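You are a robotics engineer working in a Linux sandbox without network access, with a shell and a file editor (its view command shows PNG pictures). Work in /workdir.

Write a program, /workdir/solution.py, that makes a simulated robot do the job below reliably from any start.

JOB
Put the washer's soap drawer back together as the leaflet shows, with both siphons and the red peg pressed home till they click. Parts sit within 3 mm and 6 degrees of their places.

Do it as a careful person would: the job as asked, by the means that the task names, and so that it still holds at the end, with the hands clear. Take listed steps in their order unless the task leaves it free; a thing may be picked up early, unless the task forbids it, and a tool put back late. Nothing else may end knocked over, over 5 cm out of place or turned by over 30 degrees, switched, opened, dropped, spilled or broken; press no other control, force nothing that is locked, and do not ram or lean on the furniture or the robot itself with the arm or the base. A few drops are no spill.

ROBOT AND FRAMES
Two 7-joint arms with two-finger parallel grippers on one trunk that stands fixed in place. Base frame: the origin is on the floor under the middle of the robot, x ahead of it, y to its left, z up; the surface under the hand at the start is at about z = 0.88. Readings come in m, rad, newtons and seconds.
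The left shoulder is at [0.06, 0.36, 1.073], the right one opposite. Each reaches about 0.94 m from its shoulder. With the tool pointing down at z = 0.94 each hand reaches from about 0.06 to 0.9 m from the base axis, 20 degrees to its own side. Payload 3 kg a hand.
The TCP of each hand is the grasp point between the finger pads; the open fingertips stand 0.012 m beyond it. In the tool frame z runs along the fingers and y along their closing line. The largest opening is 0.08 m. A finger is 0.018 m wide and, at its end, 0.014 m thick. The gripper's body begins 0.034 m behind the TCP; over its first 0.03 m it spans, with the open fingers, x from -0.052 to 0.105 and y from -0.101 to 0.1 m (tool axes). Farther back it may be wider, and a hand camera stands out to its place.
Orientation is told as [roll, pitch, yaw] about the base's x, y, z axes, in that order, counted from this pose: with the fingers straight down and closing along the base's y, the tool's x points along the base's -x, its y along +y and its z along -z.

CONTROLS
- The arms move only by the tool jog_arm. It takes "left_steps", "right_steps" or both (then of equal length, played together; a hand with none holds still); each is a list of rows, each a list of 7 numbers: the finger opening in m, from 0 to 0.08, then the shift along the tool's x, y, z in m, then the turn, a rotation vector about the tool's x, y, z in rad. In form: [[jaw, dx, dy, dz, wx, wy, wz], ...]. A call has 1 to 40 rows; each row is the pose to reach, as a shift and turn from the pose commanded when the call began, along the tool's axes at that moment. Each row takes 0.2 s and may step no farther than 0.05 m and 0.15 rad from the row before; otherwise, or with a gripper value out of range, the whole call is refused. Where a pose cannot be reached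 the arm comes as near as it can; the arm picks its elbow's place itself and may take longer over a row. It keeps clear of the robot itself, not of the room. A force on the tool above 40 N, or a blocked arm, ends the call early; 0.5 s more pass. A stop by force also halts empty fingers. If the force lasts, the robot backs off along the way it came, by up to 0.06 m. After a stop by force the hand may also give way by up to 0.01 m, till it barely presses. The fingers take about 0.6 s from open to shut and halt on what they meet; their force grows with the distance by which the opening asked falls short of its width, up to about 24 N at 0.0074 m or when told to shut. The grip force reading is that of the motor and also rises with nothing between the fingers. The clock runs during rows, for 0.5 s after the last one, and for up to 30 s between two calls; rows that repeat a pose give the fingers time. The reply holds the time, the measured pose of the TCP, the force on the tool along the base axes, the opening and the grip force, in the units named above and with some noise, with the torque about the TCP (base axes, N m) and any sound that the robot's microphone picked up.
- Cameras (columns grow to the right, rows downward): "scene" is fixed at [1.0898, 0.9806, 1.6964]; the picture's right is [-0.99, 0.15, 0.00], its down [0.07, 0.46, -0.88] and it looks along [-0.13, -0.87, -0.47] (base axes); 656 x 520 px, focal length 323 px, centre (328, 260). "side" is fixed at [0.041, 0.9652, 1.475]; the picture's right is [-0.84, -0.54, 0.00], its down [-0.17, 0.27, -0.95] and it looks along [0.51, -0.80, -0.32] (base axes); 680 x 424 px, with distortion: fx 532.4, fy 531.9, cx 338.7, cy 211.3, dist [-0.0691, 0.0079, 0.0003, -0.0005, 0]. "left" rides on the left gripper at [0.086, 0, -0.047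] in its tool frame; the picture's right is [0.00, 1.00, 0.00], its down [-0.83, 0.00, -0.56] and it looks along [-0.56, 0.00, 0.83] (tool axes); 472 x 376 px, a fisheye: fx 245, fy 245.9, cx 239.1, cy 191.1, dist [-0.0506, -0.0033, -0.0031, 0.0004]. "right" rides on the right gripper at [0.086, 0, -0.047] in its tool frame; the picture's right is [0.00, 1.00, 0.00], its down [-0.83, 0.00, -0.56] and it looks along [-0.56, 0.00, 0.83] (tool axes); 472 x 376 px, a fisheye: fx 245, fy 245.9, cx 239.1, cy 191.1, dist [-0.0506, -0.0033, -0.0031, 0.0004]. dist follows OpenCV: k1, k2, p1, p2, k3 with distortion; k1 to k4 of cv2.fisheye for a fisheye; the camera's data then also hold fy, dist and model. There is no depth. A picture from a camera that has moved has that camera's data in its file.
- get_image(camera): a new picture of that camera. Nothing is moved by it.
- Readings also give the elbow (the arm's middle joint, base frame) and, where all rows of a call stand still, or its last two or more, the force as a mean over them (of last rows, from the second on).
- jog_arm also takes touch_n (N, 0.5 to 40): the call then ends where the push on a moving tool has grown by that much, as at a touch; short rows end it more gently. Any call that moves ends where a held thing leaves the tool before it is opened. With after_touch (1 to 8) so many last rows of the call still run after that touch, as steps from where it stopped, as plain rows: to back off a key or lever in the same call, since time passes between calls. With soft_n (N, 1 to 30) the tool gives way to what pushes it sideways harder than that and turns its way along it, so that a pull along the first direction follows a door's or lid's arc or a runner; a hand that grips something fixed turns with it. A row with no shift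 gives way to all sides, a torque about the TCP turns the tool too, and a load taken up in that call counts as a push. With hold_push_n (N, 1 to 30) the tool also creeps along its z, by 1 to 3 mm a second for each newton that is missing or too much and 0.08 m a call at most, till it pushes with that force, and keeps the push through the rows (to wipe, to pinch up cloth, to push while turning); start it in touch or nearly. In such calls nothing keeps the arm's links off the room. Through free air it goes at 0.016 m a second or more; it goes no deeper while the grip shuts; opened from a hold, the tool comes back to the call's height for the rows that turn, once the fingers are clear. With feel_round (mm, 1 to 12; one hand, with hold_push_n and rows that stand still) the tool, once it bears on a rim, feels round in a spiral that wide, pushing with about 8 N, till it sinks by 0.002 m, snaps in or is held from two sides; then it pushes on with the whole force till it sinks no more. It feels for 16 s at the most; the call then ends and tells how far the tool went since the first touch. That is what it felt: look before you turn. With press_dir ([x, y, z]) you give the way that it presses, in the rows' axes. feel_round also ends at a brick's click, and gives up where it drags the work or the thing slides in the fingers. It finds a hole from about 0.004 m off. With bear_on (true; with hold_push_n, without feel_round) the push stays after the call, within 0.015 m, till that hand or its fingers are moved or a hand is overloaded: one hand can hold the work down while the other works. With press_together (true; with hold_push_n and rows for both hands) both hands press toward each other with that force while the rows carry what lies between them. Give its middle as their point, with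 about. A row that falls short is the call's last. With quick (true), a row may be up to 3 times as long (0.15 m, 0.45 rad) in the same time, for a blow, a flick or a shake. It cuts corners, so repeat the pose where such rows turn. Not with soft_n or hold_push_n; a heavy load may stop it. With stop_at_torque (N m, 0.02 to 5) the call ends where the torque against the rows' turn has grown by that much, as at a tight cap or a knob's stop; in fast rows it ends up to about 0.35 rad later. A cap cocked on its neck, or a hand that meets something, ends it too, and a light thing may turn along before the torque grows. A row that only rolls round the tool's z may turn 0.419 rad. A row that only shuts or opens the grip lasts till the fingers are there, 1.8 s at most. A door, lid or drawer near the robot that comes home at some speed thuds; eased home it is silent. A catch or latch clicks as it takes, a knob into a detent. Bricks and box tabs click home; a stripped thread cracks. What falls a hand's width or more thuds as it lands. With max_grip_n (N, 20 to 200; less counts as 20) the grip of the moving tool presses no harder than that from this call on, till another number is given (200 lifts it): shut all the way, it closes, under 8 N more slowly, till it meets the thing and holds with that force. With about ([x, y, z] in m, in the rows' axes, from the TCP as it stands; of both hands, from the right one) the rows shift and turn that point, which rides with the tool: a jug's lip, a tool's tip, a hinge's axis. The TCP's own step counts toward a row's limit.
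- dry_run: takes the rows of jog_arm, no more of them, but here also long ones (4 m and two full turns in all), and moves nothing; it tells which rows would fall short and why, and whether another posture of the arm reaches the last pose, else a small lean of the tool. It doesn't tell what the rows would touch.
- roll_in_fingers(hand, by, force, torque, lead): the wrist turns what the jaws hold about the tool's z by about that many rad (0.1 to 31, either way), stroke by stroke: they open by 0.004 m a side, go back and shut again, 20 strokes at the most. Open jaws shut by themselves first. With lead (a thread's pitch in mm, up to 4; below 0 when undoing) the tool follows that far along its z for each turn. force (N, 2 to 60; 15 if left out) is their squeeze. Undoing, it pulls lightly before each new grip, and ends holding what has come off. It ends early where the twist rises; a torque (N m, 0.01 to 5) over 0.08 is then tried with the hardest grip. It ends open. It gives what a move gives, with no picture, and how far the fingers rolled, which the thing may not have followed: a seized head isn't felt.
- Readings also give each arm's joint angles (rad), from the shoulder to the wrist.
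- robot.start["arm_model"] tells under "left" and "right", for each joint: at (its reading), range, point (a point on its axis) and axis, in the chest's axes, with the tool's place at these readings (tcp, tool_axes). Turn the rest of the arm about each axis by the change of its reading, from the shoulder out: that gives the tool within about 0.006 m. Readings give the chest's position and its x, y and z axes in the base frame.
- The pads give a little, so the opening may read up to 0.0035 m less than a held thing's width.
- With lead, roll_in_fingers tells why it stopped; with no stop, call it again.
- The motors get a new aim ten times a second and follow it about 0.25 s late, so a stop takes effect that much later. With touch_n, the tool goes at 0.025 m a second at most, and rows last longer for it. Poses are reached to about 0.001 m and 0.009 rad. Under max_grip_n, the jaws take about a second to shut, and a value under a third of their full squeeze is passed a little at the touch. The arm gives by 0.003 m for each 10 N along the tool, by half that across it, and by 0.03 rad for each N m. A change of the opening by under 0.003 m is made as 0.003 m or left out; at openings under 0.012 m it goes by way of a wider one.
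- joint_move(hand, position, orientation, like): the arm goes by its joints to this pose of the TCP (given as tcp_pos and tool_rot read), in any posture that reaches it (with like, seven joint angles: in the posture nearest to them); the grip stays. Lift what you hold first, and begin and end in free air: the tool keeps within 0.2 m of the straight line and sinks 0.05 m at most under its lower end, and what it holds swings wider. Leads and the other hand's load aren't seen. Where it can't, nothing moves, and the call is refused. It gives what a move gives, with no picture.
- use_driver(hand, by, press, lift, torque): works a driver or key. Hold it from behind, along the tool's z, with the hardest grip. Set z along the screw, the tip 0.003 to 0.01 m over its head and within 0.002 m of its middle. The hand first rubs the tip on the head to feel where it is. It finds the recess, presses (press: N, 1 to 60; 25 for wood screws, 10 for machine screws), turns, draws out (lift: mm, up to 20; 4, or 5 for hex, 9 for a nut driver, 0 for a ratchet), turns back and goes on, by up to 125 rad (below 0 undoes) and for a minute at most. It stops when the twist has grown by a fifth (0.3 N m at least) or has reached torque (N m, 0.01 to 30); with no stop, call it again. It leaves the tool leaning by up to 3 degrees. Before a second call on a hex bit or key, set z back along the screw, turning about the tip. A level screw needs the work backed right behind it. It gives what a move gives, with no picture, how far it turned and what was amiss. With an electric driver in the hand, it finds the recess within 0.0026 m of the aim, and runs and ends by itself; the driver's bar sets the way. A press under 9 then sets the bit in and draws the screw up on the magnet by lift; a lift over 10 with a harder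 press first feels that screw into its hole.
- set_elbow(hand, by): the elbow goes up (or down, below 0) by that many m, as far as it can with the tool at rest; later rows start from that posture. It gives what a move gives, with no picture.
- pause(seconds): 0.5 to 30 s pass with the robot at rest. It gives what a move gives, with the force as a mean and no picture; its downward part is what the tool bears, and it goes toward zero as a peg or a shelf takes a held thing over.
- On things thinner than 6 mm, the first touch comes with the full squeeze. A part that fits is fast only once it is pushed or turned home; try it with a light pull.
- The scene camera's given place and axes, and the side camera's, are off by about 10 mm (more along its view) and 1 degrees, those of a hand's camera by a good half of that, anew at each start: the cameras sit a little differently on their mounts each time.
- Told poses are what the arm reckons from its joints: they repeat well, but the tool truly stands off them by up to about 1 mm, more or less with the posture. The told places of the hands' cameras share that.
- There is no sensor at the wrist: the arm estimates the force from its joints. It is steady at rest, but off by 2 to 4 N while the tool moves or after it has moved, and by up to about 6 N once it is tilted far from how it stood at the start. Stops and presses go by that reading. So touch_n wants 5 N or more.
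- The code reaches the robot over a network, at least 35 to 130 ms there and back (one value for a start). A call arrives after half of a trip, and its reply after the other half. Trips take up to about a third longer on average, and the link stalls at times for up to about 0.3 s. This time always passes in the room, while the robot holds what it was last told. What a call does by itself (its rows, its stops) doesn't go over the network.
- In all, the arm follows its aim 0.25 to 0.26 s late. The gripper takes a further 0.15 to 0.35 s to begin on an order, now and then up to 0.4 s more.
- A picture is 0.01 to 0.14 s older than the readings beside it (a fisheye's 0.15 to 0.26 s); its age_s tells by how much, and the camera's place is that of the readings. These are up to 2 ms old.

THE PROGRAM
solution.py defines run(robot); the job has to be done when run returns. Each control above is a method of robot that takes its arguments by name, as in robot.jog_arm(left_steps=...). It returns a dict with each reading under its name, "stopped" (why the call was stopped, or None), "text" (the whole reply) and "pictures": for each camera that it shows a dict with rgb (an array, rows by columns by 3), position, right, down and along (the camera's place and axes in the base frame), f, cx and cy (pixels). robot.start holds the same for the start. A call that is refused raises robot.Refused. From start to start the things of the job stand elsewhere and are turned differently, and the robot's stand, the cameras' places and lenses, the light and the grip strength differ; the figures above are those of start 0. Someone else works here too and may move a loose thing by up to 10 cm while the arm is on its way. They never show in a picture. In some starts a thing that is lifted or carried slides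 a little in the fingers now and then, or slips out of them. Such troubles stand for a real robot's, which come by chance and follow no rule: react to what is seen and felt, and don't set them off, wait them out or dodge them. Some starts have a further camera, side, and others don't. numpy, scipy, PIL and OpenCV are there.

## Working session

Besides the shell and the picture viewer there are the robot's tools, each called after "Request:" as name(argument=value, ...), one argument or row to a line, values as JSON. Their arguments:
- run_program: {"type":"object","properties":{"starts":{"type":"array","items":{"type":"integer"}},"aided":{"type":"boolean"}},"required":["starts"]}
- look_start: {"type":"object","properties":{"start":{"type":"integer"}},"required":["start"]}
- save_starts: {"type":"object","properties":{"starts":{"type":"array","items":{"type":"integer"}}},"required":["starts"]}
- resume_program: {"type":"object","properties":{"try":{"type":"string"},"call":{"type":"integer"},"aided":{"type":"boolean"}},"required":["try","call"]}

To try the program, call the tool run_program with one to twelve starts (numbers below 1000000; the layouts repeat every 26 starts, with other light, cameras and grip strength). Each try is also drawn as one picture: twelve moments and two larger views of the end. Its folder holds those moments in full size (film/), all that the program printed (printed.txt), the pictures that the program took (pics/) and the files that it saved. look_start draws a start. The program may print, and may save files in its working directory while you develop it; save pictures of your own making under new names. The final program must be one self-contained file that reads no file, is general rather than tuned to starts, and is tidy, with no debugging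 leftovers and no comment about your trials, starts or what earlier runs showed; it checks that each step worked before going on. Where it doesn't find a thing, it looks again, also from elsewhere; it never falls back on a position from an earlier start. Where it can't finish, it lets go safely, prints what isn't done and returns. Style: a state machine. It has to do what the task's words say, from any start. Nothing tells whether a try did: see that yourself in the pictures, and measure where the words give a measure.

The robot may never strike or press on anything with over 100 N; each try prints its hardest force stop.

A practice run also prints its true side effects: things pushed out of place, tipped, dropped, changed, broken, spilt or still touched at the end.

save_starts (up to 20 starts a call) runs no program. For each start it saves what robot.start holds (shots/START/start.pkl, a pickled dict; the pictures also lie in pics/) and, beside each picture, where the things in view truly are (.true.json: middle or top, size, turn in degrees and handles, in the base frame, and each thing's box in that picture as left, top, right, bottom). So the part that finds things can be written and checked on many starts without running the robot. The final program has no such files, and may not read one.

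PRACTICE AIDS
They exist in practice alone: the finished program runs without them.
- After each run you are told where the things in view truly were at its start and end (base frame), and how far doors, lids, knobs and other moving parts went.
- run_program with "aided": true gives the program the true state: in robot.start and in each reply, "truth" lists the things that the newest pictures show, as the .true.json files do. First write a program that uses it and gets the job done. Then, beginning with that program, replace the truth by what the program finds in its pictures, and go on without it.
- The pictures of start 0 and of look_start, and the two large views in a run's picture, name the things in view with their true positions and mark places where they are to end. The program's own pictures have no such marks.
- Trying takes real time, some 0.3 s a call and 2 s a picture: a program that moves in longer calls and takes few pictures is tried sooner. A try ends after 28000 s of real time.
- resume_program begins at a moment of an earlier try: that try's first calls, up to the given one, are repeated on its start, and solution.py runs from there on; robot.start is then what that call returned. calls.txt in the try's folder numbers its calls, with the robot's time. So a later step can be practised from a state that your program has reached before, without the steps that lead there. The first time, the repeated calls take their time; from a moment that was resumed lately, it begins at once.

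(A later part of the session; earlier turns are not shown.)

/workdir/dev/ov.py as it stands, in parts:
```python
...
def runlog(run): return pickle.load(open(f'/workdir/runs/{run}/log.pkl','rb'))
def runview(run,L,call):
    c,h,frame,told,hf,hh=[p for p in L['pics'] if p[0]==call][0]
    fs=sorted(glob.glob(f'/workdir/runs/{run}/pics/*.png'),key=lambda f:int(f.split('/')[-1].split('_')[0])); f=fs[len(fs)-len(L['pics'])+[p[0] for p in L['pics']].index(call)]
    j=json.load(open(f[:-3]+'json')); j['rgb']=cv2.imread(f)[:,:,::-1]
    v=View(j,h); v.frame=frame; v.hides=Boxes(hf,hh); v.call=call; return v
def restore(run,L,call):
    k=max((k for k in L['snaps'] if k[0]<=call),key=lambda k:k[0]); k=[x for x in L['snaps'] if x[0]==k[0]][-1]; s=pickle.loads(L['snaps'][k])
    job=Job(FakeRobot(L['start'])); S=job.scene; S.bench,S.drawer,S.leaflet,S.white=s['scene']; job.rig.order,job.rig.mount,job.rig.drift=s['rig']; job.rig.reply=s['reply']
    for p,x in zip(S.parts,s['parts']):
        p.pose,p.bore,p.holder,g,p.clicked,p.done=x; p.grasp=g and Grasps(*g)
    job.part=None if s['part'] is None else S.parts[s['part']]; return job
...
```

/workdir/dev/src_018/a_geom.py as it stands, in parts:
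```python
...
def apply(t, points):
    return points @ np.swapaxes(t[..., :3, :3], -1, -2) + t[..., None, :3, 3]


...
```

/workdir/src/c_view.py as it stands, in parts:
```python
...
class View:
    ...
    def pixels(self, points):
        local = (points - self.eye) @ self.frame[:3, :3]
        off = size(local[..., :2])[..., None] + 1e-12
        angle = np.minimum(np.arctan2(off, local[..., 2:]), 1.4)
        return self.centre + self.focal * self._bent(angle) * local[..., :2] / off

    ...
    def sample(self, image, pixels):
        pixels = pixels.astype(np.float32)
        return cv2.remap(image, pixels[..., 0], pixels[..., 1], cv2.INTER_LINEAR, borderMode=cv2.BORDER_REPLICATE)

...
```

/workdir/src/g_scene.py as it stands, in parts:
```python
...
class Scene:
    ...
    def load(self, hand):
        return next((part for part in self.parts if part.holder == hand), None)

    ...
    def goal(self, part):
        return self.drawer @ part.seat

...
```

Request:
run_program(
  starts=[32,34,43,47,49,38,35,33],
  aided=true,
)

```text
start 32: the program ran to its end; ended at 1696 s after 998 calls; force stops 0; side effects: none; picture: runs/019_start32/film.png
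truly, at the start (base frame, m): divider middle [0.605, 0.26, 0.919], turned -90.0 degrees; divider middle [0.605, 0.2, 0.919], turned -90.0 degrees; liquid gate middle [0.685, 0.26, 0.919], turned -90.0 degrees; fluff sieve middle [0.685, 0.2, 0.919], turned -90.0 degrees; softener cover middle [0.779, -0.179, 0.902], turned -16.0 degrees; measuring beaker middle [0.605, -0.215, 0.916], turned -90.0 degrees; drawer front middle [0.682, -0.229, 0.921], turned -23.0 degrees; softener siphon middle [0.65, 0.169, 0.898], turned -118.0 degrees; bleach siphon middle [0.704, 0.162, 0.898], turned -2.0 degrees; release peg middle [0.77, 0.09, 0.906], turned -90.0 degrees; crank washer crank middle [0.6, -0.36, 1.099], turned to -0.0 degrees (shut 0.0, open 360.0); wringer top roller middle [0.68, 0.52, 1.079], turned to -0.0 degrees (shut 0.0, open 360.0); dispenser body middle [0.655, 0.008, 0.912], turned -90.0 degrees; drawer board middle [0.68, 0.0, 0.891], turned -90.0 degrees; wringer crank middle [0.696, 0.52, 1.025], turned to 0.0 degrees (shut 0.0, open 360.0); crank washer middle [0.6, -0.573, 1.0], turned 90.0 degrees
truly, at the end (base frame, m): divider middle [0.687, -0.041, 0.923], turned -90.0 degrees; divider middle [0.625, -0.001, 0.923], turned 90.0 degrees; liquid gate middle [0.687, 0.019, 0.923], turned -90.0 degrees; fluff sieve middle [0.687, 0.079, 0.923], turned -90.0 degrees; softener cover middle [0.625, 0.077, 0.94], turned 90.0 degrees; measuring beaker middle [0.686, -0.079, 0.92], turned -30.0 degrees; drawer front middle [0.656, -0.128, 0.921], turned -90.0 degrees; softener siphon middle [0.625, 0.074, 0.913], turned 166.0 degrees; bleach siphon middle [0.625, -0.061, 0.913], turned 165.0 degrees; release peg middle [0.656, 0.124, 0.925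], turned 151.0 degrees; crank washer crank middle [0.6, -0.36, 1.099], turned to -0.0 degrees (shut 0.0, open 360.0); wringer top roller middle [0.68, 0.52, 1.079], turned to -0.0 degrees (shut 0.0, open 360.0); wringer crank middle [0.696, 0.52, 1.025], turned to 0.0 degrees (shut 0.0, open 360.0); crank washer middle [0.6, -0.573, 1.0], turned 90.0 degrees; crank washer paddle middle [0.6, -0.58, 0.932], turned to -0.0 degrees (shut 0.0, open 360.0)
truly, parts that move: crank washer crank turns from 0 (shut) to 360 (open) degrees: -0 at the start, -0 to -0 on the way, -0 at the end; wringer top roller turns from 0 (shut) to 360 (open) degrees: -0 at the start, -0 to -0 on the way, -0 at the end; wringer crank turns from 0 (shut) to 360 (open) degrees: 0 at the start, 0 to 0 on the way, 0 at the end; island cupboard drawer slides from 0 (shut) to 420 (open) mm: 0 at the start, 0 to 0 on the way, 0 at the end; drawer unit top drawer slides from 0 (shut) to 420 (open) mm: 0 at the start, 0 to 0 on the way, 0 at the end; crank washer paddle turns from 0 (shut) to 360 (open) degrees: -0 at the start, -0 to -0 on the way, -0 at the end
first divider: the left arm did not get through: stopped (left hand): the held thing left the tool; the commanded pose is now the measured one
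first divider: there is no room for a hand to take it
drawer front: the right arm did not get through: stopped (right hand): the held thing left the tool; the commanded pose is now the measured one
drawer front: the right hand did not get through: stopped in row 6 (right hand): the held thing left the tool; the commanded pose is now the measured one
drawer front: it has slipped out of the fingers
The drawer is together.
calls 998 pics 186 clock 1696 cpu 275 wall 2314

start 34: the program ran to its end; ended at 1335 s after 734 calls; force stops 0; side effects: none; picture: runs/019_start34/film.png
truly, at the start (base frame, m): divider middle [0.605, 0.26, 0.919], turned -90.0 degrees; divider middle [0.605, 0.2, 0.919], turned -90.0 degrees; liquid gate middle [0.685, 0.26, 0.919], turned -90.0 degrees; fluff sieve middle [0.685, 0.2, 0.919], turned -90.0 degrees; softener cover middle [0.765, -0.105, 0.902], turned -90.0 degrees; measuring beaker middle [0.793, -0.204, 0.916], turned 177.0 degrees; drawer front middle [0.692, -0.269, 0.921], turned 85.0 degrees; softener siphon middle [0.744, 0.038, 0.898], turned 164.0 degrees; bleach siphon middle [0.845, 0.032, 0.889], turned -166.0 degrees; release peg middle [0.77, 0.09, 0.906], turned -90.0 degrees; crank washer crank middle [0.6, -0.36, 1.099], turned to -0.0 degrees (shut 0.0, open 360.0); wringer top roller middle [0.68, 0.52, 1.079], turned to -0.0 degrees (shut 0.0, open 360.0); wringer crank middle [0.696, 0.52, 1.025], turned to 0.0 degrees (shut 0.0, open 360.0); dispenser body middle [0.655, 0.008, 0.912], turned -90.0 degrees; drawer board middle [0.68, 0.0, 0.891], turned -90.0 degrees; crank washer middle [0.6, -0.573, 1.0], turned 90.0 degrees
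truly, at the end (base frame, m): divider middle [0.687, -0.041, 0.923], turned -90.0 degrees; divider middle [0.625, -0.001, 0.923], turned -90.0 degrees; liquid gate middle [0.687, 0.019, 0.923], turned -90.0 degrees; fluff sieve middle [0.688, 0.079, 0.923], turned 90.0 degrees; softener cover middle [0.625, 0.076, 0.94], turned -90.0 degrees; measuring beaker middle [0.687, -0.079, 0.92], turned -149.0 degrees; drawer front middle [0.656, -0.128, 0.921], turned -90.0 degrees; softener siphon middle [0.625, 0.074, 0.913], turned 178.0 degrees; bleach siphon middle [0.845, 0.032, 0.889], turned -166.0 degrees; release peg middle [0.656, 0.124, 0.925], turned 72.0 degrees; crank washer crank middle [0.6, -0.36, 1.099], turned to -0.0 degrees (shut 0.0, open 360.0); wringer top roller middle [0.68, 0.52, 1.079], turned to -0.0 degrees (shut 0.0, open 360.0); wringer crank middle [0.696, 0.52, 1.025], turned to 0.0 degrees (shut 0.0, open 360.0); crank washer middle [0.6, -0.573, 1.0], turned 90.0 degrees; crank washer paddle middle [0.6, -0.58, 0.932], turned to -0.0 degrees (shut 0.0, open 360.0)
truly, parts that move: crank washer crank turns from 0 (shut) to 360 (open) degrees: -0 at the start, -0 to -0 on the way, -0 at the end; wringer top roller turns from 0 (shut) to 360 (open) degrees: -0 at the start, -0 to -0 on the way, -0 at the end; wringer crank turns from 0 (shut) to 360 (open) degrees: 0 at the start, 0 to 0 on the way, 0 at the end; island cupboard drawer slides from 0 (shut) to 420 (open) mm: 0 at the start, 0 to 0 on the way, 0 at the end; crank washer paddle turns from 0 (shut) to 360 (open) degrees: -0 at the start, -0 to -0 on the way, -0 at the end
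bleach siphon: there is no room for a hand to take it
bleach siphon: there is no room for a hand to take it
fluff sieve: the left hand did not get through: stopped in row 6 (left hand): the held thing left the tool; the commanded pose is now the measured one
Not done: bleach siphon
calls 734 pics 136 clock 1335 cpu 222 wall 1759

start 43: the program ran to its end; ended at 2843 s after 1514 calls; force stops 0; side effects: none; picture: runs/019_start43/film.png
truly, at the start (base frame, m): divider middle [0.605, 0.16, 0.919], turned -90.0 degrees; divider middle [0.605, 0.1, 0.919], turned -90.0 degrees; liquid gate middle [0.685, 0.16, 0.919], turned -90.0 degrees; fluff sieve middle [0.685, 0.1, 0.919], turned -90.0 degrees; softener cover middle [0.768, -0.239, 0.902], turned 15.0 degrees; measuring beaker middle [0.614, -0.303, 0.916], turned 16.0 degrees; drawer front middle [0.685, -0.386, 0.921], turned 9.0 degrees; softener siphon middle [0.79, -0.125, 0.898], turned -89.0 degrees; bleach siphon middle [0.64, 0.187, 0.898], turned -110.0 degrees; release peg middle [0.77, -0.01, 0.906], turned -90.0 degrees; wringer top roller middle [0.68, 0.42, 1.079], turned to -0.0 degrees (shut 0.0, open 360.0); wringer crank middle [0.696, 0.42, 1.025], turned to 0.0 degrees (shut 0.0, open 360.0); crank washer crank middle [0.6, -0.46, 1.099], turned to -0.0 degrees (shut 0.0, open 360.0); dispenser body middle [0.655, -0.092, 0.912], turned -90.0 degrees; drawer board middle [0.68, -0.1, 0.891], turned -90.0 degrees
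truly, at the end (base frame, m): divider middle [0.685, -0.14, 0.923], turned 90.0 degrees; divider middle [0.624, -0.1, 0.923], turned 90.0 degrees; liquid gate middle [0.686, -0.08, 0.923], turned -90.0 degrees; fluff sieve middle [0.686, -0.02, 0.923], turned -90.0 degrees; softener cover middle [0.624, -0.021, 0.94], turned 90.0 degrees; measuring beaker middle [0.685, -0.178, 0.92], turned 52.0 degrees; drawer front middle [0.654, -0.227, 0.921], turned -90.0 degrees; softener siphon middle [0.624, -0.025, 0.913], turned 23.0 degrees; bleach siphon middle [0.624, -0.16, 0.913], turned -151.0 degrees; release peg middle [0.655, 0.025, 0.924], turned 55.0 degrees; crank washer crank middle [0.6, -0.46, 1.099], turned to -0.0 degrees (shut 0.0, open 360.0); wringer top roller middle [0.68, 0.42, 1.079], turned to -0.0 degrees (shut 0.0, open 360.0); wringer crank middle [0.696, 0.42, 1.025], turned to 0.0 degrees (shut 0.0, open 360.0)
truly, parts that move: wringer top roller turns from 0 (shut) to 360 (open) degrees: -0 at the start, -0 to -0 on the way, -0 at the end; wringer crank turns from 0 (shut) to 360 (open) degrees: 0 at the start, 0 to 0 on the way, 0 at the end; crank washer crank turns from 0 (shut) to 360 (open) degrees: -0 at the start, -0 to -0 on the way, -0 at the end; island cupboard drawer slides from 0 (shut) to 420 (open) mm: 0 at the start, 0 to 0 on the way, 0 at the end; drawer unit top drawer slides from 0 (shut) to 420 (open) mm: 0 at the start, 0 to 0 on the way, 0 at the end
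bleach siphon: the left arm did not get through: stopped (left hand): the held thing left the tool; the commanded pose is now the measured one
Not done: fluff sieve
calls 1514 pics 311 clock 2843 cpu 537 wall 3499

start 47: the program ran to its end; ended at 4688 s after 2202 calls; force stops 0; side effects: none; picture: runs/019_start47/film.png
truly, at the start (base frame, m): divider middle [0.795, -0.26, 0.919], turned 90.0 degrees; divider middle [0.795, -0.2, 0.919], turned 90.0 degrees; liquid gate middle [0.715, -0.26, 0.919], turned 90.0 degrees; fluff sieve middle [0.715, -0.2, 0.919], turned 90.0 degrees; softener cover middle [0.648, 0.185, 0.902], turned 36.0 degrees; measuring beaker middle [0.755, 0.233, 0.916], turned -71.0 degrees; drawer front middle [0.683, 0.301, 0.921], turned 99.0 degrees; softener siphon middle [0.632, -0.028, 0.898], turned 20.0 degrees; bleach siphon middle [0.63, -0.2, 0.908], turned 90.0 degrees; release peg middle [0.63, -0.09, 0.906], turned 90.0 degrees; crank washer crank middle [0.8, 0.36, 1.099], turned to -0.0 degrees (shut 0.0, open 360.0); drawer leaflet middle [0.457, 0.013, 1.023], turned 85.0 degrees; wringer top roller middle [0.72, -0.52, 1.079], turned to -0.0 degrees (shut 0.0, open 360.0); wringer crank middle [0.705, -0.52, 1.025], turned to 0.0 degrees (shut 0.0, open 360.0); dispenser body middle [0.745, -0.008, 0.912], turned 90.0 degrees; drawer board middle [0.72, 0.0, 0.891], turned 90.0 degrees
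truly, at the end (base frame, m): divider middle [0.536, -0.326, 0.882], turned -67.0 degrees; divider middle [0.377, -0.352, 0.882], turned -22.0 degrees; liquid gate middle [0.716, -0.019, 0.923], turned 90.0 degrees; fluff sieve middle [0.716, -0.079, 0.923], turned 90.0 degrees; softener cover middle [0.367, 0.327, 0.893], turned -171.0 degrees; measuring beaker middle [0.715, 0.079, 0.92], turned -28.0 degrees; drawer front middle [0.615, 0.306, 0.91], turned -17.0 degrees; softener siphon middle [0.777, -0.074, 0.913], turned -4.0 degrees; bleach siphon middle [0.463, -0.32, 0.899], turned -168.0 degrees; release peg middle [0.746, -0.124, 0.925], turned 83.0 degrees; wringer top roller middle [0.72, -0.52, 1.079], turned to -0.0 degrees (shut 0.0, open 360.0); soap bar middle [0.47, 0.44, 0.897], turned 70.0 degrees; wringer crank middle [0.705, -0.52, 1.025], turned to 0.0 degrees (shut 0.0, open 360.0); water jug middle [0.458, 0.691, 0.965], turned 120.0 degrees; scrubbing brush middle [0.499, 0.3, 0.9], turned 15.0 degrees
truly, parts that move: crank washer crank turns from 0 (shut) to 360 (open) degrees: -0 at the start, -0 to -0 on the way, -0 at the end; wringer top roller turns from 0 (shut) to 360 (open) degrees: -0 at the start, -0 to -0 on the way, -0 at the end; wringer crank turns from 0 (shut) to 360 (open) degrees: 0 at the start, 0 to 0 on the way, 0 at the end; island cupboard drawer slides from 0 (shut) to 420 (open) mm: 0 at the start, 0 to 0 on the way, 0 at the end; drawer unit top drawer slides from 0 (shut) to 420 (open) mm: 0 at the start, 0 to 0 on the way, 0 at the end
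bleach siphon: no free way leads to it
bleach siphon: no free way leads to it
bleach siphon: no free way leads to it
bleach siphon: no free way leads to it
bleach siphon: no free way leads to it
first divider: it does not lie as it seemed to
second divider: there is no free place to put it down
second divider: the left arm did not get through: stopped (left hand): the arm was blocked; the commanded pose is now the measured one
softener cover: there is no free place to put it down
softener cover: there is no free place to put it down
softener cover: there is no free place to put it down
softener cover: there is no free place to put it down
softener cover: there is no free place to put it down
drawer front: the left arm did not get through: stopped (left hand): the arm was blocked (forearm on something outside); the commanded pose is now the measured one
drawer front: the left arm did not get through: stopped (left hand): the arm was blocked (forearm on something outside); the commanded pose is now the measured one
Not done: bleach siphon, first divider, second divider, fluff sieve, softener cover, drawer front
calls 2202 pics 449 clock 4688 cpu 1299 wall 5882

start 49: the program ran to its end; ended at 1802 s after 1039 calls; force stops 0; side effects: none; picture: runs/019_start49/film.png
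truly, at the start (base frame, m): divider middle [0.655, 0.31, 0.919], turned -90.0 degrees; divider middle [0.655, 0.25, 0.919], turned -90.0 degrees; liquid gate middle [0.735, 0.31, 0.919], turned -90.0 degrees; fluff sieve middle [0.735, 0.25, 0.919], turned -90.0 degrees; softener cover middle [0.835, -0.127, 0.902], turned 115.0 degrees; measuring beaker middle [0.694, -0.141, 0.916], turned -115.0 degrees; drawer front middle [0.785, -0.203, 0.921], turned -90.0 degrees; softener siphon middle [0.73, 0.278, 0.898], turned 173.0 degrees; bleach siphon middle [0.752, 0.348, 0.898], turned 104.0 degrees; release peg middle [0.82, 0.14, 0.906], turned -90.0 degrees; crank washer crank middle [0.65, -0.31, 1.099], turned to -0.0 degrees (shut 0.0, open 360.0); dispenser body middle [0.705, 0.058, 0.912], turned -90.0 degrees; wringer top roller middle [0.73, 0.57, 1.079], turned to -0.0 degrees (shut 0.0, open 360.0); drawer board middle [0.73, 0.05, 0.891], turned -90.0 degrees; wringer crank middle [0.746, 0.57, 1.025], turned to 0.0 degrees (shut 0.0, open 360.0); drawer leaflet middle [0.981, 0.038, 1.023], turned -89.0 degrees
truly, at the end (base frame, m): divider middle [0.737, 0.01, 0.923], turned -91.0 degrees; divider middle [0.675, 0.05, 0.923], turned -91.0 degrees; liquid gate middle [0.737, 0.07, 0.923], turned -90.0 degrees; fluff sieve middle [0.737, 0.129, 0.923], turned -90.0 degrees; softener cover middle [0.676, 0.128, 0.94], turned 90.0 degrees; measuring beaker middle [0.736, -0.029, 0.92], turned -90.0 degrees; drawer front middle [0.705, -0.077, 0.921], turned -90.0 degrees; softener siphon middle [0.675, 0.125, 0.913], turned 102.0 degrees; bleach siphon middle [0.674, -0.01, 0.913], turned 23.0 degrees; release peg middle [0.706, 0.175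, 0.924], turned -119.0 degrees; crank washer crank middle [0.65, -0.31, 1.099], turned to -0.0 degrees (shut 0.0, open 360.0); wringer top roller middle [0.73, 0.57, 1.079], turned to -0.0 degrees (shut 0.0, open 360.0); crank washer middle [0.65, -0.523, 1.0], turned 90.0 degrees
truly, parts that move: crank washer crank turns from 0 (shut) to 360 (open) degrees: -0 at the start, -0 to -0 on the way, -0 at the end; wringer top roller turns from 0 (shut) to 360 (open) degrees: -0 at the start, -0 to -0 on the way, -0 at the end; wringer crank turns from 0 (shut) to 360 (open) degrees: 0 at the start, 0 to 0 on the way, 0 at the end; crank washer paddle turns from 0 (shut) to 360 (open) degrees: -0 at the start, -0 to -0 on the way, -0 at the end; island cupboard drawer slides from 0 (shut) to 420 (open) mm: 0 at the start, 0 to 0 on the way, 0 at the end
softener siphon: the left arm did not get through: stopped (right hand): the held thing left the tool; the commanded pose is now the measured one
The drawer is together.
calls 1039 pics 194 clock 1802 cpu 325 wall 2487

start 38: the program ran to its end; ended at 1515 s after 862 calls; force stops 0; side effects: none; picture: runs/019_start38/film.png
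truly, at the start (base frame, m): divider middle [0.605, 0.21, 0.919], turned -90.0 degrees; divider middle [0.605, 0.15, 0.919], turned -90.0 degrees; liquid gate middle [0.685, 0.21, 0.919], turned -90.0 degrees; fluff sieve middle [0.685, 0.15, 0.919], turned -90.0 degrees; softener cover middle [0.784, -0.221, 0.902], turned 116.0 degrees; measuring beaker middle [0.665, -0.251, 0.916], turned 4.0 degrees; drawer front middle [0.735, -0.303, 0.921], turned -90.0 degrees; softener siphon middle [0.588, 0.242, 0.898], turned -167.0 degrees; bleach siphon middle [0.77, 0.15, 0.908], turned -90.0 degrees; release peg middle [0.77, 0.04, 0.906], turned -90.0 degrees; crank washer crank middle [0.6, -0.41, 1.099], turned to -0.0 degrees (shut 0.0, open 360.0); wringer top roller middle [0.68, 0.47, 1.079], turned to -0.0 degrees (shut 0.0, open 360.0); wringer crank middle [0.696, 0.47, 1.025], turned to 0.0 degrees (shut 0.0, open 360.0); dispenser body middle [0.655, -0.042, 0.912], turned -90.0 degrees; drawer board middle [0.68, -0.05, 0.891], turned -90.0 degrees
truly, at the end (base frame, m): divider middle [0.624, -0.051, 0.923], turned -90.0 degrees; divider middle [0.686, -0.091, 0.923], turned -90.0 degrees; liquid gate middle [0.686, -0.031, 0.923], turned -90.0 degrees; fluff sieve middle [0.686, 0.028, 0.923], turned -90.0 degrees; softener cover middle [0.624, 0.026, 0.94], turned -90.0 degrees; measuring beaker middle [0.685, -0.129, 0.92], turned 126.0 degrees; drawer front middle [0.654, -0.178, 0.921], turned -90.0 degrees; softener siphon middle [0.624, 0.024, 0.913], turned -111.0 degrees; bleach siphon middle [0.623, -0.111, 0.913], turned -48.0 degrees; release peg middle [0.655, 0.074, 0.925], turned 125.0 degrees; crank washer crank middle [0.6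, -0.41, 1.099], turned to -0.0 degrees (shut 0.0, open 360.0); wringer top roller middle [0.68, 0.47, 1.079], turned to -0.0 degrees (shut 0.0, open 360.0); wringer crank middle [0.696, 0.47, 1.025], turned to 0.0 degrees (shut 0.0, open 360.0)
truly, parts that move: crank washer crank turns from 0 (shut) to 360 (open) degrees: -0 at the start, -0 to -0 on the way, -0 at the end; wringer top roller turns from 0 (shut) to 360 (open) degrees: -0 at the start, -0 to -0 on the way, -0 at the end; wringer crank turns from 0 (shut) to 360 (open) degrees: 0 at the start, 0 to 0 on the way, 0 at the end; island cupboard drawer slides from 0 (shut) to 420 (open) mm: 0 at the start, 0 to 0 on the way, 0 at the end
second divider: the right hand did not get through: stopped in row 6 (right hand): the held thing left the tool; the commanded pose is now the measured one
The drawer is together.
calls 862 pics 163 clock 1515 cpu 254 wall 2054

start 35: the program ran to its end; ended at 1427 s after 833 calls; force stops 0; side effects: none; picture: runs/019_start35/film.png
truly, at the start (base frame, m): divider middle [0.605, 0.26, 0.919], turned -90.0 degrees; divider middle [0.605, 0.2, 0.919], turned -90.0 degrees; liquid gate middle [0.685, 0.26, 0.919], turned -90.0 degrees; fluff sieve middle [0.685, 0.2, 0.919], turned -90.0 degrees; softener cover middle [0.774, -0.037, 0.902], turned -78.0 degrees; measuring beaker middle [0.707, -0.166, 0.916], turned -158.0 degrees; drawer front middle [0.677, -0.346, 0.893], turned -106.0 degrees; softener siphon middle [0.659, 0.166, 0.898], turned -167.0 degrees; bleach siphon middle [0.775, 0.028, 0.898], turned -143.0 degrees; release peg middle [0.77, 0.09, 0.906], turned -90.0 degrees; crank washer crank middle [0.6,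 -0.36, 1.099], turned to -0.0 degrees (shut 0.0, open 360.0); dispenser body middle [0.655, 0.008, 0.912], turned -90.0 degrees; drawer board middle [0.68, 0.0, 0.891], turned -90.0 degrees; drawer leaflet middle [0.938, -0.015, 1.023], turned -90.0 degrees; scrubbing brush middle [0.9, -0.3, 0.9], turned -165.0 degrees; wringer top roller middle [0.68, 0.52, 1.079], turned to -0.0 degrees (shut 0.0, open 360.0)
truly, at the end (base frame, m): divider middle [0.687, -0.04, 0.923], turned -90.0 degrees; divider middle [0.626, -0.001, 0.923], turned -90.0 degrees; liquid gate middle [0.687, 0.019, 0.923], turned -90.0 degrees; fluff sieve middle [0.686, 0.08, 0.923], turned 90.0 degrees; softener cover middle [0.625, 0.077, 0.94], turned -90.0 degrees; measuring beaker middle [0.687, -0.079, 0.92], turned -131.0 degrees; drawer front middle [0.657, -0.128, 0.921], turned -90.0 degrees; softener siphon middle [0.625, 0.074, 0.913], turned 140.0 degrees; bleach siphon middle [0.625, -0.061, 0.913], turned -168.0 degrees; release peg middle [0.655, 0.124, 0.925], turned 172.0 degrees; crank washer crank middle [0.6, -0.36, 1.099], turned to -0.0 degrees (shut 0.0, open 360.0); wringer top roller middle [0.68, 0.52, 1.079], turned to -0.0 degrees (shut 0.0, open 360.0); wringer crank middle [0.696, 0.52, 1.025], turned to 0.0 degrees (shut 0.0, open 360.0); crank washer middle [0.6, -0.573, 1.0], turned 90.0 degrees; crank washer paddle middle [0.6, -0.58, 0.932], turned to -0.0 degrees (shut 0.0, open 360.0)
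truly, parts that move: crank washer crank turns from 0 (shut) to 360 (open) degrees: -0 at the start, -0 to -0 on the way, -0 at the end; wringer top roller turns from 0 (shut) to 360 (open) degrees: -0 at the start, -0 to -0 on the way, -0 at the end; wringer crank turns from 0 (shut) to 360 (open) degrees: 0 at the start, 0 to 0 on the way, 0 at the end; island cupboard drawer slides from 0 (shut) to 420 (open) mm: 0 at the start, 0 to 0 on the way, 0 at the end; crank washer paddle turns from 0 (shut) to 360 (open) degrees: -0 at the start, -0 to -0 on the way, -0 at the end
The drawer is together.
calls 833 pics 153 clock 1427 cpu 243 wall 1987

start 33: the program ran to its end; ended at 1527 s after 887 calls; force stops 0; side effects: none; picture: runs/019_start33/film.png
truly, at the start (base frame, m): divider middle [0.655, 0.21, 0.919], turned -90.0 degrees; divider middle [0.655, 0.15, 0.919], turned -90.0 degrees; liquid gate middle [0.735, 0.21, 0.919], turned -90.0 degrees; fluff sieve middle [0.735, 0.15, 0.919], turned -90.0 degrees; softener cover middle [0.817, -0.094, 0.902], turned 177.0 degrees; measuring beaker middle [0.655, -0.265, 0.916], turned -90.0 degrees; drawer front middle [0.716, -0.286, 0.921], turned 168.0 degrees; softener siphon middle [0.713, 0.117, 0.898], turned 95.0 degrees; bleach siphon middle [0.73, 0.245, 0.898], turned -175.0 degrees; release peg middle [0.82, 0.04, 0.906], turned -90.0 degrees; wringer top roller middle [0.73, 0.47, 1.079], turned to -0.0 degrees (shut 0.0, open 360.0); crank washer crank middle [0.65, -0.41, 1.099], turned to -0.0 degrees (shut 0.0, open 360.0); wringer crank middle [0.746, 0.47, 1.025], turned to 0.0 degrees (shut 0.0, open 360.0); dispenser body middle [0.705, -0.042, 0.912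], turned -90.0 degrees; drawer board middle [0.73, -0.05, 0.891], turned -90.0 degrees; drawer leaflet middle [0.976, -0.074, 1.023], turned -90.0 degrees
truly, at the end (base frame, m): divider middle [0.737, -0.091, 0.923], turned 90.0 degrees; divider middle [0.676, -0.051, 0.923], turned -89.0 degrees; liquid gate middle [0.737, -0.031, 0.923], turned -89.0 degrees; fluff sieve middle [0.737, 0.029, 0.923], turned 90.0 degrees; softener cover middle [0.675, 0.027, 0.94], turned -90.0 degrees; measuring beaker middle [0.737, -0.129, 0.92], turned -133.0 degrees; drawer front middle [0.706, -0.178, 0.921], turned -90.0 degrees; softener siphon middle [0.675, 0.024, 0.913], turned 151.0 degrees; bleach siphon middle [0.675, -0.111, 0.913], turned 92.0 degrees; release peg middle [0.706, 0.074, 0.924], turned 171.0 degrees; crank washer crank middle [0.65, -0.41, 1.099], turned to -0.0 degrees (shut 0.0, open 360.0); wringer top roller middle [0.73, 0.47, 1.079], turned to -0.0 degrees (shut 0.0, open 360.0); wringer crank middle [0.746, 0.47, 1.025], turned to 0.0 degrees (shut 0.0, open 360.0)
truly, parts that move: wringer top roller turns from 0 (shut) to 360 (open) degrees: -0 at the start, -0 to -0 on the way, -0 at the end; crank washer crank turns from 0 (shut) to 360 (open) degrees: -0 at the start, -0 to -0 on the way, -0 at the end; wringer crank turns from 0 (shut) to 360 (open) degrees: 0 at the start, 0 to 0 on the way, 0 at the end; island cupboard drawer slides from 0 (shut) to 420 (open) mm: 0 at the start, 0 to 0 on the way, 0 at the end; drawer unit top drawer slides from 0 (shut) to 420 (open) mm: 0 at the start, 0 to 0 on the way, 0 at the end
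The drawer is together.
calls 887 pics 169 clock 1527 cpu 242 wall 2151
```

```bash
cd /workdir; grep -E "STATE|SETBACK|seatfit|search" runs/019_start43/log.txt | sed -E 's/ clock.*//' | awk '{n=substr($1,2)+0} n>=380' | grep -E "sieve|check_all|SETBACK" | head -70 | cut -c1-150
```

```text
[543] STATE inspect fluff sieve
[553]   search fluff sieve merit 1.61 bore 0 err [-1.1  0.3 -0.1] tilt 1/0 t1
[553] STATE pick fluff sieve
[569] STATE hold fluff sieve
[572] STATE insert fluff sieve
[587] STATE release fluff sieve
[591] STATE verify fluff sieve
[600]   seatfit fluff sieve merit 1.10 [-0.3  0.6 -0.3] [0.5 0.3 0.3] proud -0.3
[600] STATE choose fluff sieve
[923] STATE check_all 
[933]   seatfit fluff sieve merit 1.00 [-0.3  1.9 -0.2] [ 2. -0. -1.] proud -0.2
[940]   seatfit fluff sieve merit 1.03 [-0.1  2.8  0. ] [ 3.   0.1 -0.9] proud -0.0
[948]   seatfit fluff sieve merit 1.05 [-0.1  0.9 -0.1] [1.  0.1 0.2] proud -0.1
[948] STATE inspect fluff sieve
[954]   search fluff sieve merit 1.03 bore 0 err [ 166.8 -397.5   -8.2] tilt 97/0 t3
[962]   search fluff sieve merit 0.31 bore 0 none t3
[962] STATE survey fluff sieve
[999]   search fluff sieve merit 0.32 bore 0 none t3
[1048]   search fluff sieve merit 1.20 bore 0 err [-0.2 -0.  -0. ] tilt 1/0 t3
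[1048] STATE choose fluff sieve
[1048] STATE inspect fluff sieve
[1056]   search fluff sieve merit 0.24 bore 0 none t5
[1056] STATE survey fluff sieve
[1095]   search fluff sieve merit 0.58 bore 0 none t3
[1147]   search fluff sieve merit 0.29 bore 0 none t4
[1147] STATE choose fluff sieve
[1147] STATE inspect fluff sieve
[1147] STATE survey fluff sieve
[1184]   search fluff sieve merit 0.58 bore 0 none t3
[1234]   search fluff sieve merit 0.27 bore 0 none t4
[1234] STATE choose fluff sieve
[1234] STATE inspect fluff sieve
[1234] STATE survey fluff sieve
[1271]   search fluff sieve merit 0.63 bore 0 none t4
[1323]   search fluff sieve merit 0.30 bore 0 none t4
[1323] STATE choose fluff sieve
[1323] STATE inspect fluff sieve
[1323] STATE survey fluff sieve
[1359]   search fluff sieve merit 0.91 bore 0 none t3
[1411]   search fluff sieve merit 0.41 bore 0 none t4
[1411] STATE choose fluff sieve
[1411] STATE inspect fluff sieve
[1411] STATE survey fluff sieve
[1448]   search fluff sieve merit 0.63 bore 0 none t3
[1502]   search fluff sieve merit 0.37 bore 0 none t3
[1502] STATE choose fluff sieve
[1502] STATE check_all 
```

```bash
cd /workdir && grep -E "STATE|SETBACK|_plans| go " runs/019_start47/log.txt | sed -E 's/ clock.*//' | head -90 | cut -c1-130
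```

```text
[0] STATE find_drawer 
[10] STATE calibrate 
[49] STATE survey 
[72] STATE choose 
[72] STATE inspect softener siphon
[83] STATE pick softener siphon
[83]   pick_plans 3 r c15.3 lean15 w43 at[ 8.7  2.  18.3] t19
[98] STATE hold softener siphon
[98] STATE put_down softener siphon
[98]   put_down_plans 11 r c2.0 lean15 t1
[106] STATE choose softener siphon
[106] STATE inspect softener siphon
[126] STATE pick softener siphon
[126]   pick_plans 38 r c9.4 lean0 w19 at[ 6. -0. 33.] t3
[144] STATE hold softener siphon
[146]   place_plans 0  t0
[146]   go 0 None t0
[146] STATE hand_over softener siphon
[154]   go 1 r c1.5 lean42 t4
[172] STATE hold softener siphon
[175]   place_plans 0  t0
[175]   go 0 None t0
[175] STATE hand_over softener siphon
[185] STATE hold softener siphon
[189]   place_plans 0  t0
[189]   go 0 None t0
[189] STATE hand_over softener siphon
[209] STATE hold softener siphon
[212]   place_plans 5 r c0.8 lean15 w19 at[ 0.8  0.2 34.5] t0
[214] STATE insert softener siphon
[214]   watch_plans 5 l c3.3 lean52 t1
[229] STATE release softener siphon
[234] STATE press softener siphon
[234]   press_plans 13 r c0.8 lean14 t0
[252] STATE verify softener siphon
[252] STATE choose softener siphon
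[252] STATE inspect bleach siphon
[261] STATE pick bleach siphon
[261]   pick_plans 158 r c8.1 lean15 w19 at[ 0.5 -0.  20.9] t20
[275] STATE hold bleach siphon
[277]   place_plans 0  t0
[277]   go 0 None t0
[277] STATE hand_over bleach siphon
[277] STATE put_down bleach siphon
[277]   put_down_plans 19 r c1.5 lean9 t1
[284] STATE choose bleach siphon
[284] STATE inspect bleach siphon
[298] STATE pick bleach siphon
[298]   pick_plans 21 l c7.2 lean47 w19 at[-1.2  0.7 27.4] t4
[302]   go 15 None t20
[302] SETBACK no free way leads to it
[302] STATE recover bleach siphon
[302] STATE choose bleach siphon
[302] STATE inspect bleach siphon
[310] STATE pick bleach siphon
[310]   pick_plans 34 l c7.0 lean44 w19 at[ 0.4 -1.4 27.4] t4
[312]   go 15 None t20
[312] SETBACK no free way leads to it
[312] STATE recover bleach siphon
[312] STATE choose bleach siphon
[312] STATE inspect bleach siphon
[320] STATE pick bleach siphon
[320]   pick_plans 59 l c7.9 lean43 w19 at[ 1.4 -0.4 27.4] t4
[322]   go 24 None t22
[322] SETBACK no free way leads to it
[322] STATE recover bleach siphon
[322] STATE choose bleach siphon
[322] STATE inspect bleach siphon
[330] STATE pick bleach siphon
[330]   pick_plans 34 l c8.0 lean45 w19 at[-1.  -1.  27.4] t5
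[332]   go 22 None t24
[332] SETBACK no free way leads to it
[332] STATE recover bleach siphon
[332] STATE choose bleach siphon
[332] STATE inspect bleach siphon
[339] STATE pick bleach siphon
[339]   pick_plans 51 l c9.0 lean52 w19 at[-1.4  0.4 27.4] t5
[341]   go 18 None t23
[341] SETBACK no free way leads to it
[341] STATE recover bleach siphon
[341] STATE choose bleach siphon
[341] STATE inspect first divider
[349] STATE pick first divider
[349]   pick_plans 46 r c8.3 lean15 w4 at[ 0.   0.5 38.9] t2
[363] STATE hold first divider
[365]   place_plans 0  t0
[365]   go 0 None t0
[365] STATE hand_over first divider
[365] STATE put_down first divider
[365]   put_down_plans 14 r c2.4 lean9 t1
```

```bash
cd /workdir && python dev/ov.py 019_start43 600,933,940,948 && cp v/a.png v/b.png && python dev/ov.py 019_start43 553
```

```text
(no output)
```

View /workdir/v/b.png

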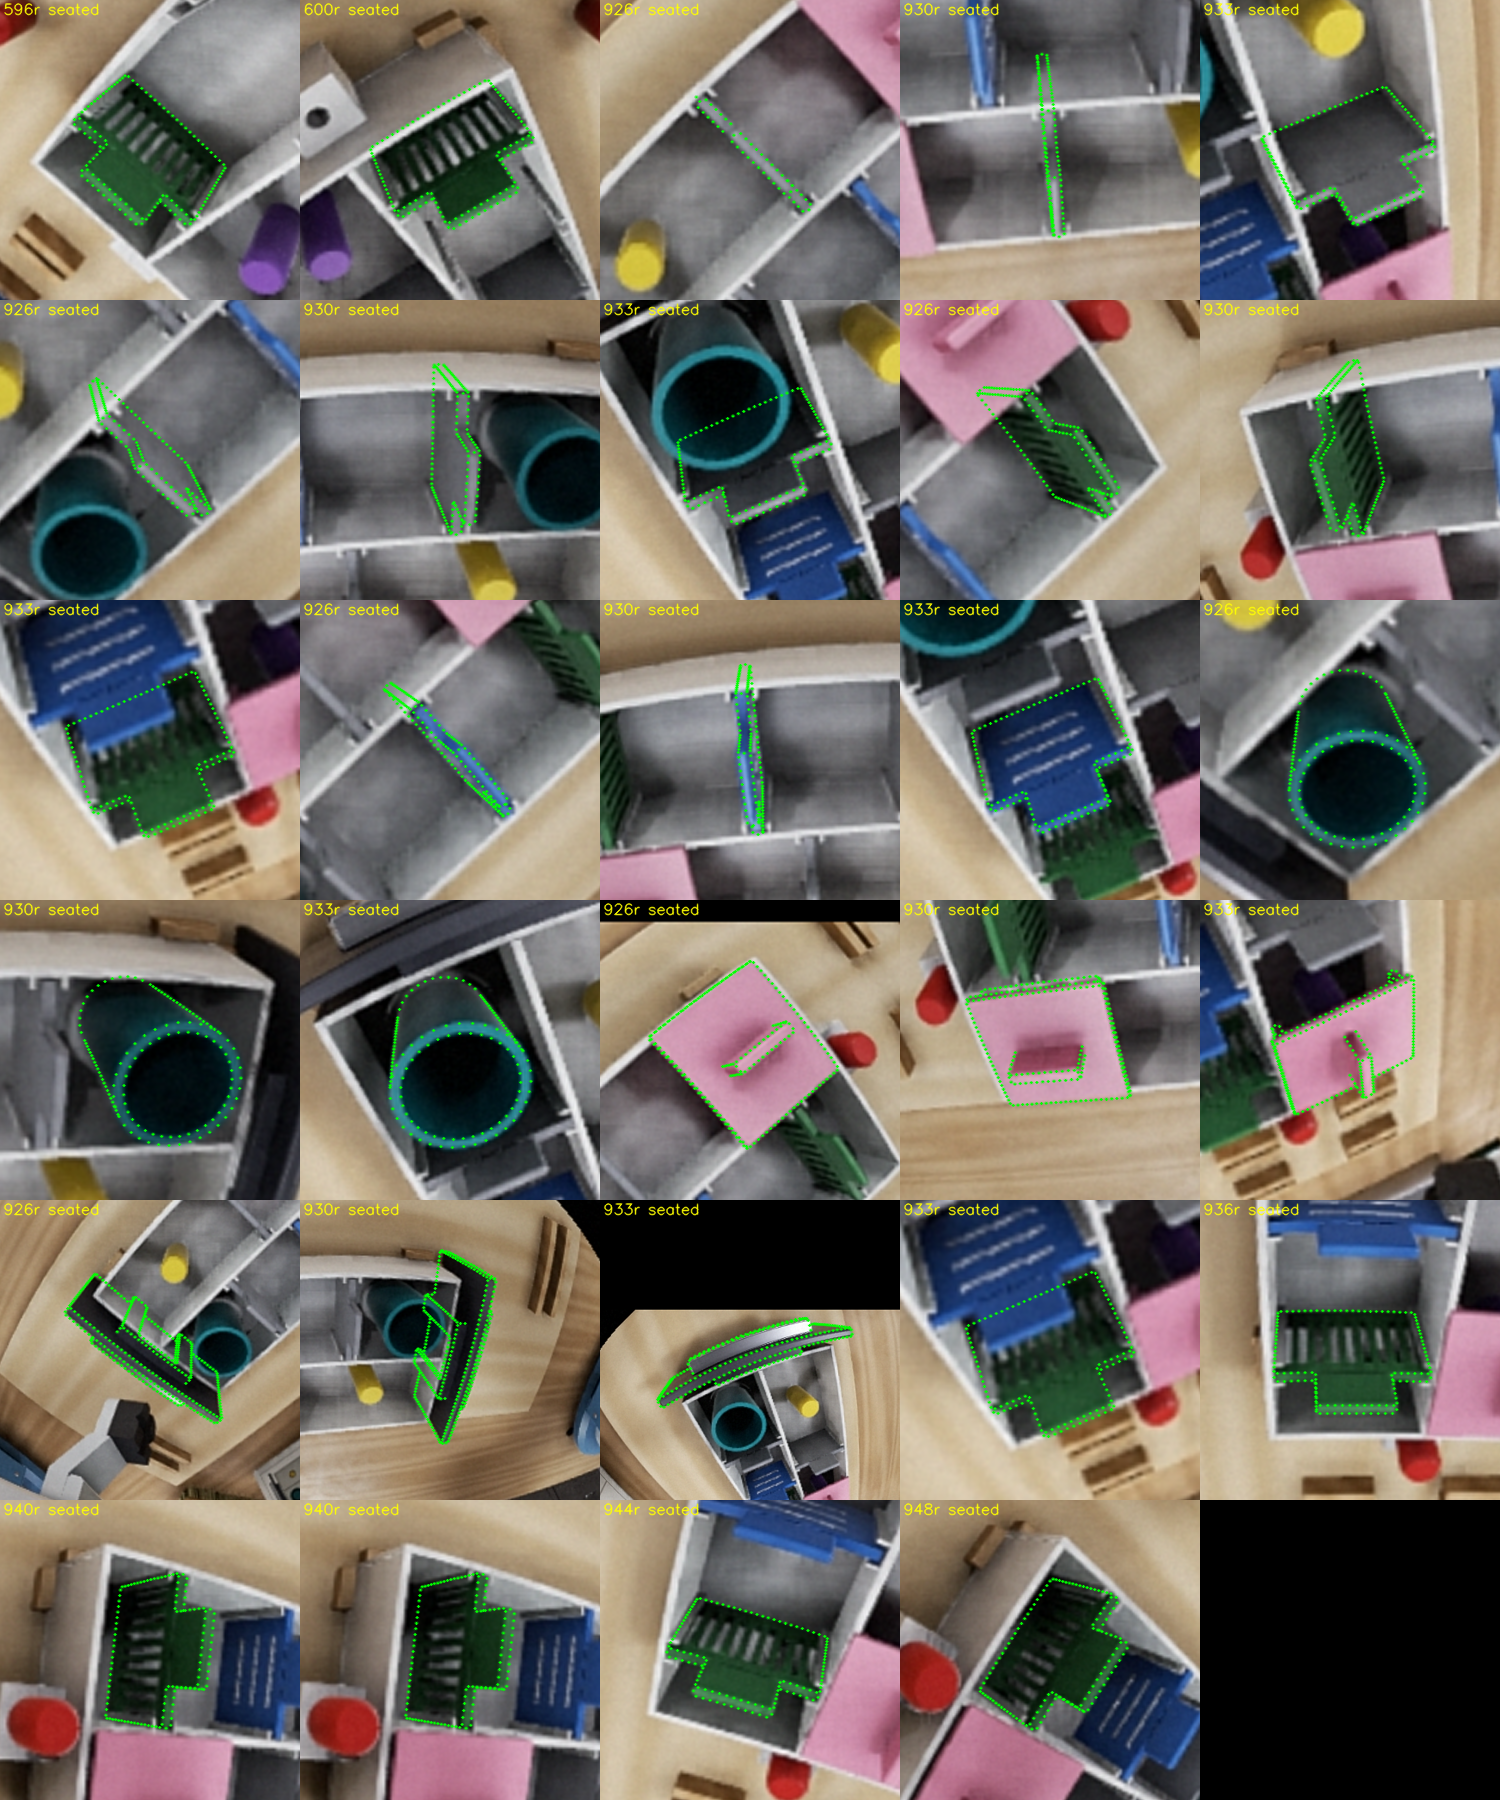

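View /workdir/runs/019_start47/film.png

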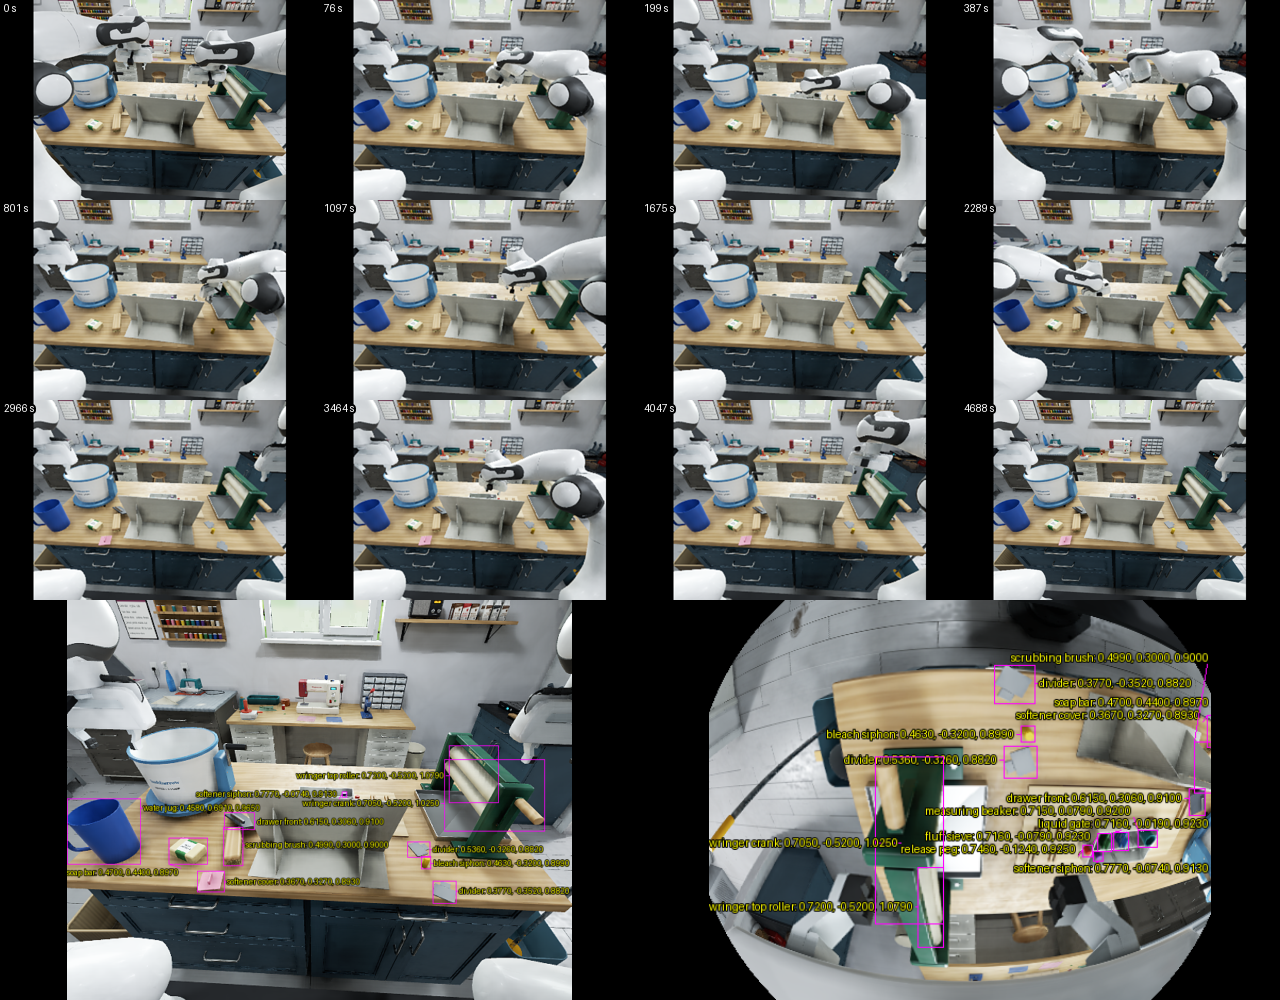

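```bash
cd /workdir/dev && cat t_hue.py | head -30; cat > t_hue3.py <<'EOF'
exec(open('/workdir/dev/ov.py').read().split("if __name__")[0])
D=pickle.load(open('/workdir/dev/hues.pkl','rb'))
def stats(name,A):
    H=cv2.cvtColor(np.float32(A)[None]/np.float32(255),cv2.COLOR_RGB2HSV)[0]
    for lo,hi in ((0,.15),(.15,.3),(.3,.5),(.5,2)):
        m=(H[:,2]>lo)&(H[:,2]<=hi)&(H[:,1]>.25)&(H[:,0]>55)&(H[:,0]<230)
        if m.sum()>5: print(name,lo,hi,m.sum(),'hue',np.percentile(H[m,0],[1,5,25,50,75,95,99]).round(),'sat',np.percentile(H[m,1],[5,50]))
for c in ('green','teal'): stats(c,np.concatenate([r[2] for r in D[c]]))
run='019_start43'; L=runlog(run); job=restore(run,L,940); S=job.scene; p=S.parts[4]; A=[]
for c in (936,940,944,948):
    v=runview(run,L,c); P=apply(S.goal(p),p.shape.filling); A.append(v.sample(v.smooth/np.float32(S.white[v.hand]),v.pixels(P)[None])[0])
stats('43',np.concatenate(A)); print(S.white)
EOF
python t_hue3.py
```

```text
exec(open('/workdir/dev/ov.py').read().split("if __name__")[0])
import collections
D=collections.defaultdict(list)
for run in sorted(os.path.basename(os.path.dirname(f)) for f in glob.glob('/workdir/runs/01[38]_*/log.pkl')):
    L=runlog(run); white=pickle.loads(list(L['snaps'].values())[-1])['scene'][3]
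    for e in L['ev']:
        part=PARTS[e['name']]
        if e['pose'] is None or part.kind.colour not in HUES or e['kind'] not in('search','confirm','hold') or len(e['views'])>2: continue
        for c,h,fr in e['views']:
            v=runview(run,L,c); P=apply(e['pose'],part.shape.middle+0.75*(part.shape.filling-part.shape.middle)); u=v.pixels(P); ok=v.inside(u)&v.clear(P)
            if ok.sum()>20: D[part.kind.colour].append((run,c,v.sample(v.smooth,u[ok][None])[0]/np.float32(white[h])))
pickle.dump(dict(D),open('/workdir/dev/hues.pkl','wb'))
green 0 0.15 1945 hue [ 78.  96. 115. 122. 126. 131. 154.] sat [0.47 0.73]
green 0.15 0.3 6907 hue [ 63.  86. 109. 118. 126. 134. 198.] sat [0.36 0.56]
green 0.3 0.5 3462 hue [ 65. 102. 120. 125. 130. 134. 146.] sat [0.35 0.52]
green 0.5 2 167 hue [110. 122. 125. 129. 132. 153. 156.] sat [0.32 0.52]
teal 0 0.15 6985 hue [135. 155. 179. 187. 194. 209. 223.] sat [0.51 0.86]
teal 0.15 0.3 15167 hue [144. 156. 177. 181. 183. 187. 189.] sat [0.51 0.67]
teal 0.3 0.5 11251 hue [165. 175. 182. 183. 186. 188. 189.] sat [0.49 0.67]
teal 0.5 2 3539 hue [185. 186. 187. 187. 188. 191. 193.] sat [0.34 0.69]
43 0 0.15 222 hue [102. 114. 125. 128. 131. 140. 146.] sat [0.3  0.53]
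43 0.15 0.3 176 hue [126. 127. 130. 132. 133. 137. 139.] sat [0.3  0.51]
43 0.3 0.5 50 hue [130. 131. 132. 132. 133. 135. 135.] sat [0.44 0.51]
43 0.5 2 10 hue [132. 132. 132. 132. 133. 134. 134.] sat [0.42 0.45]
{'left': array([1.  , 0.99, 1.01], dtype=float32), 'right': array([1.  , 0.99, 1.  ], dtype=float32)}
```

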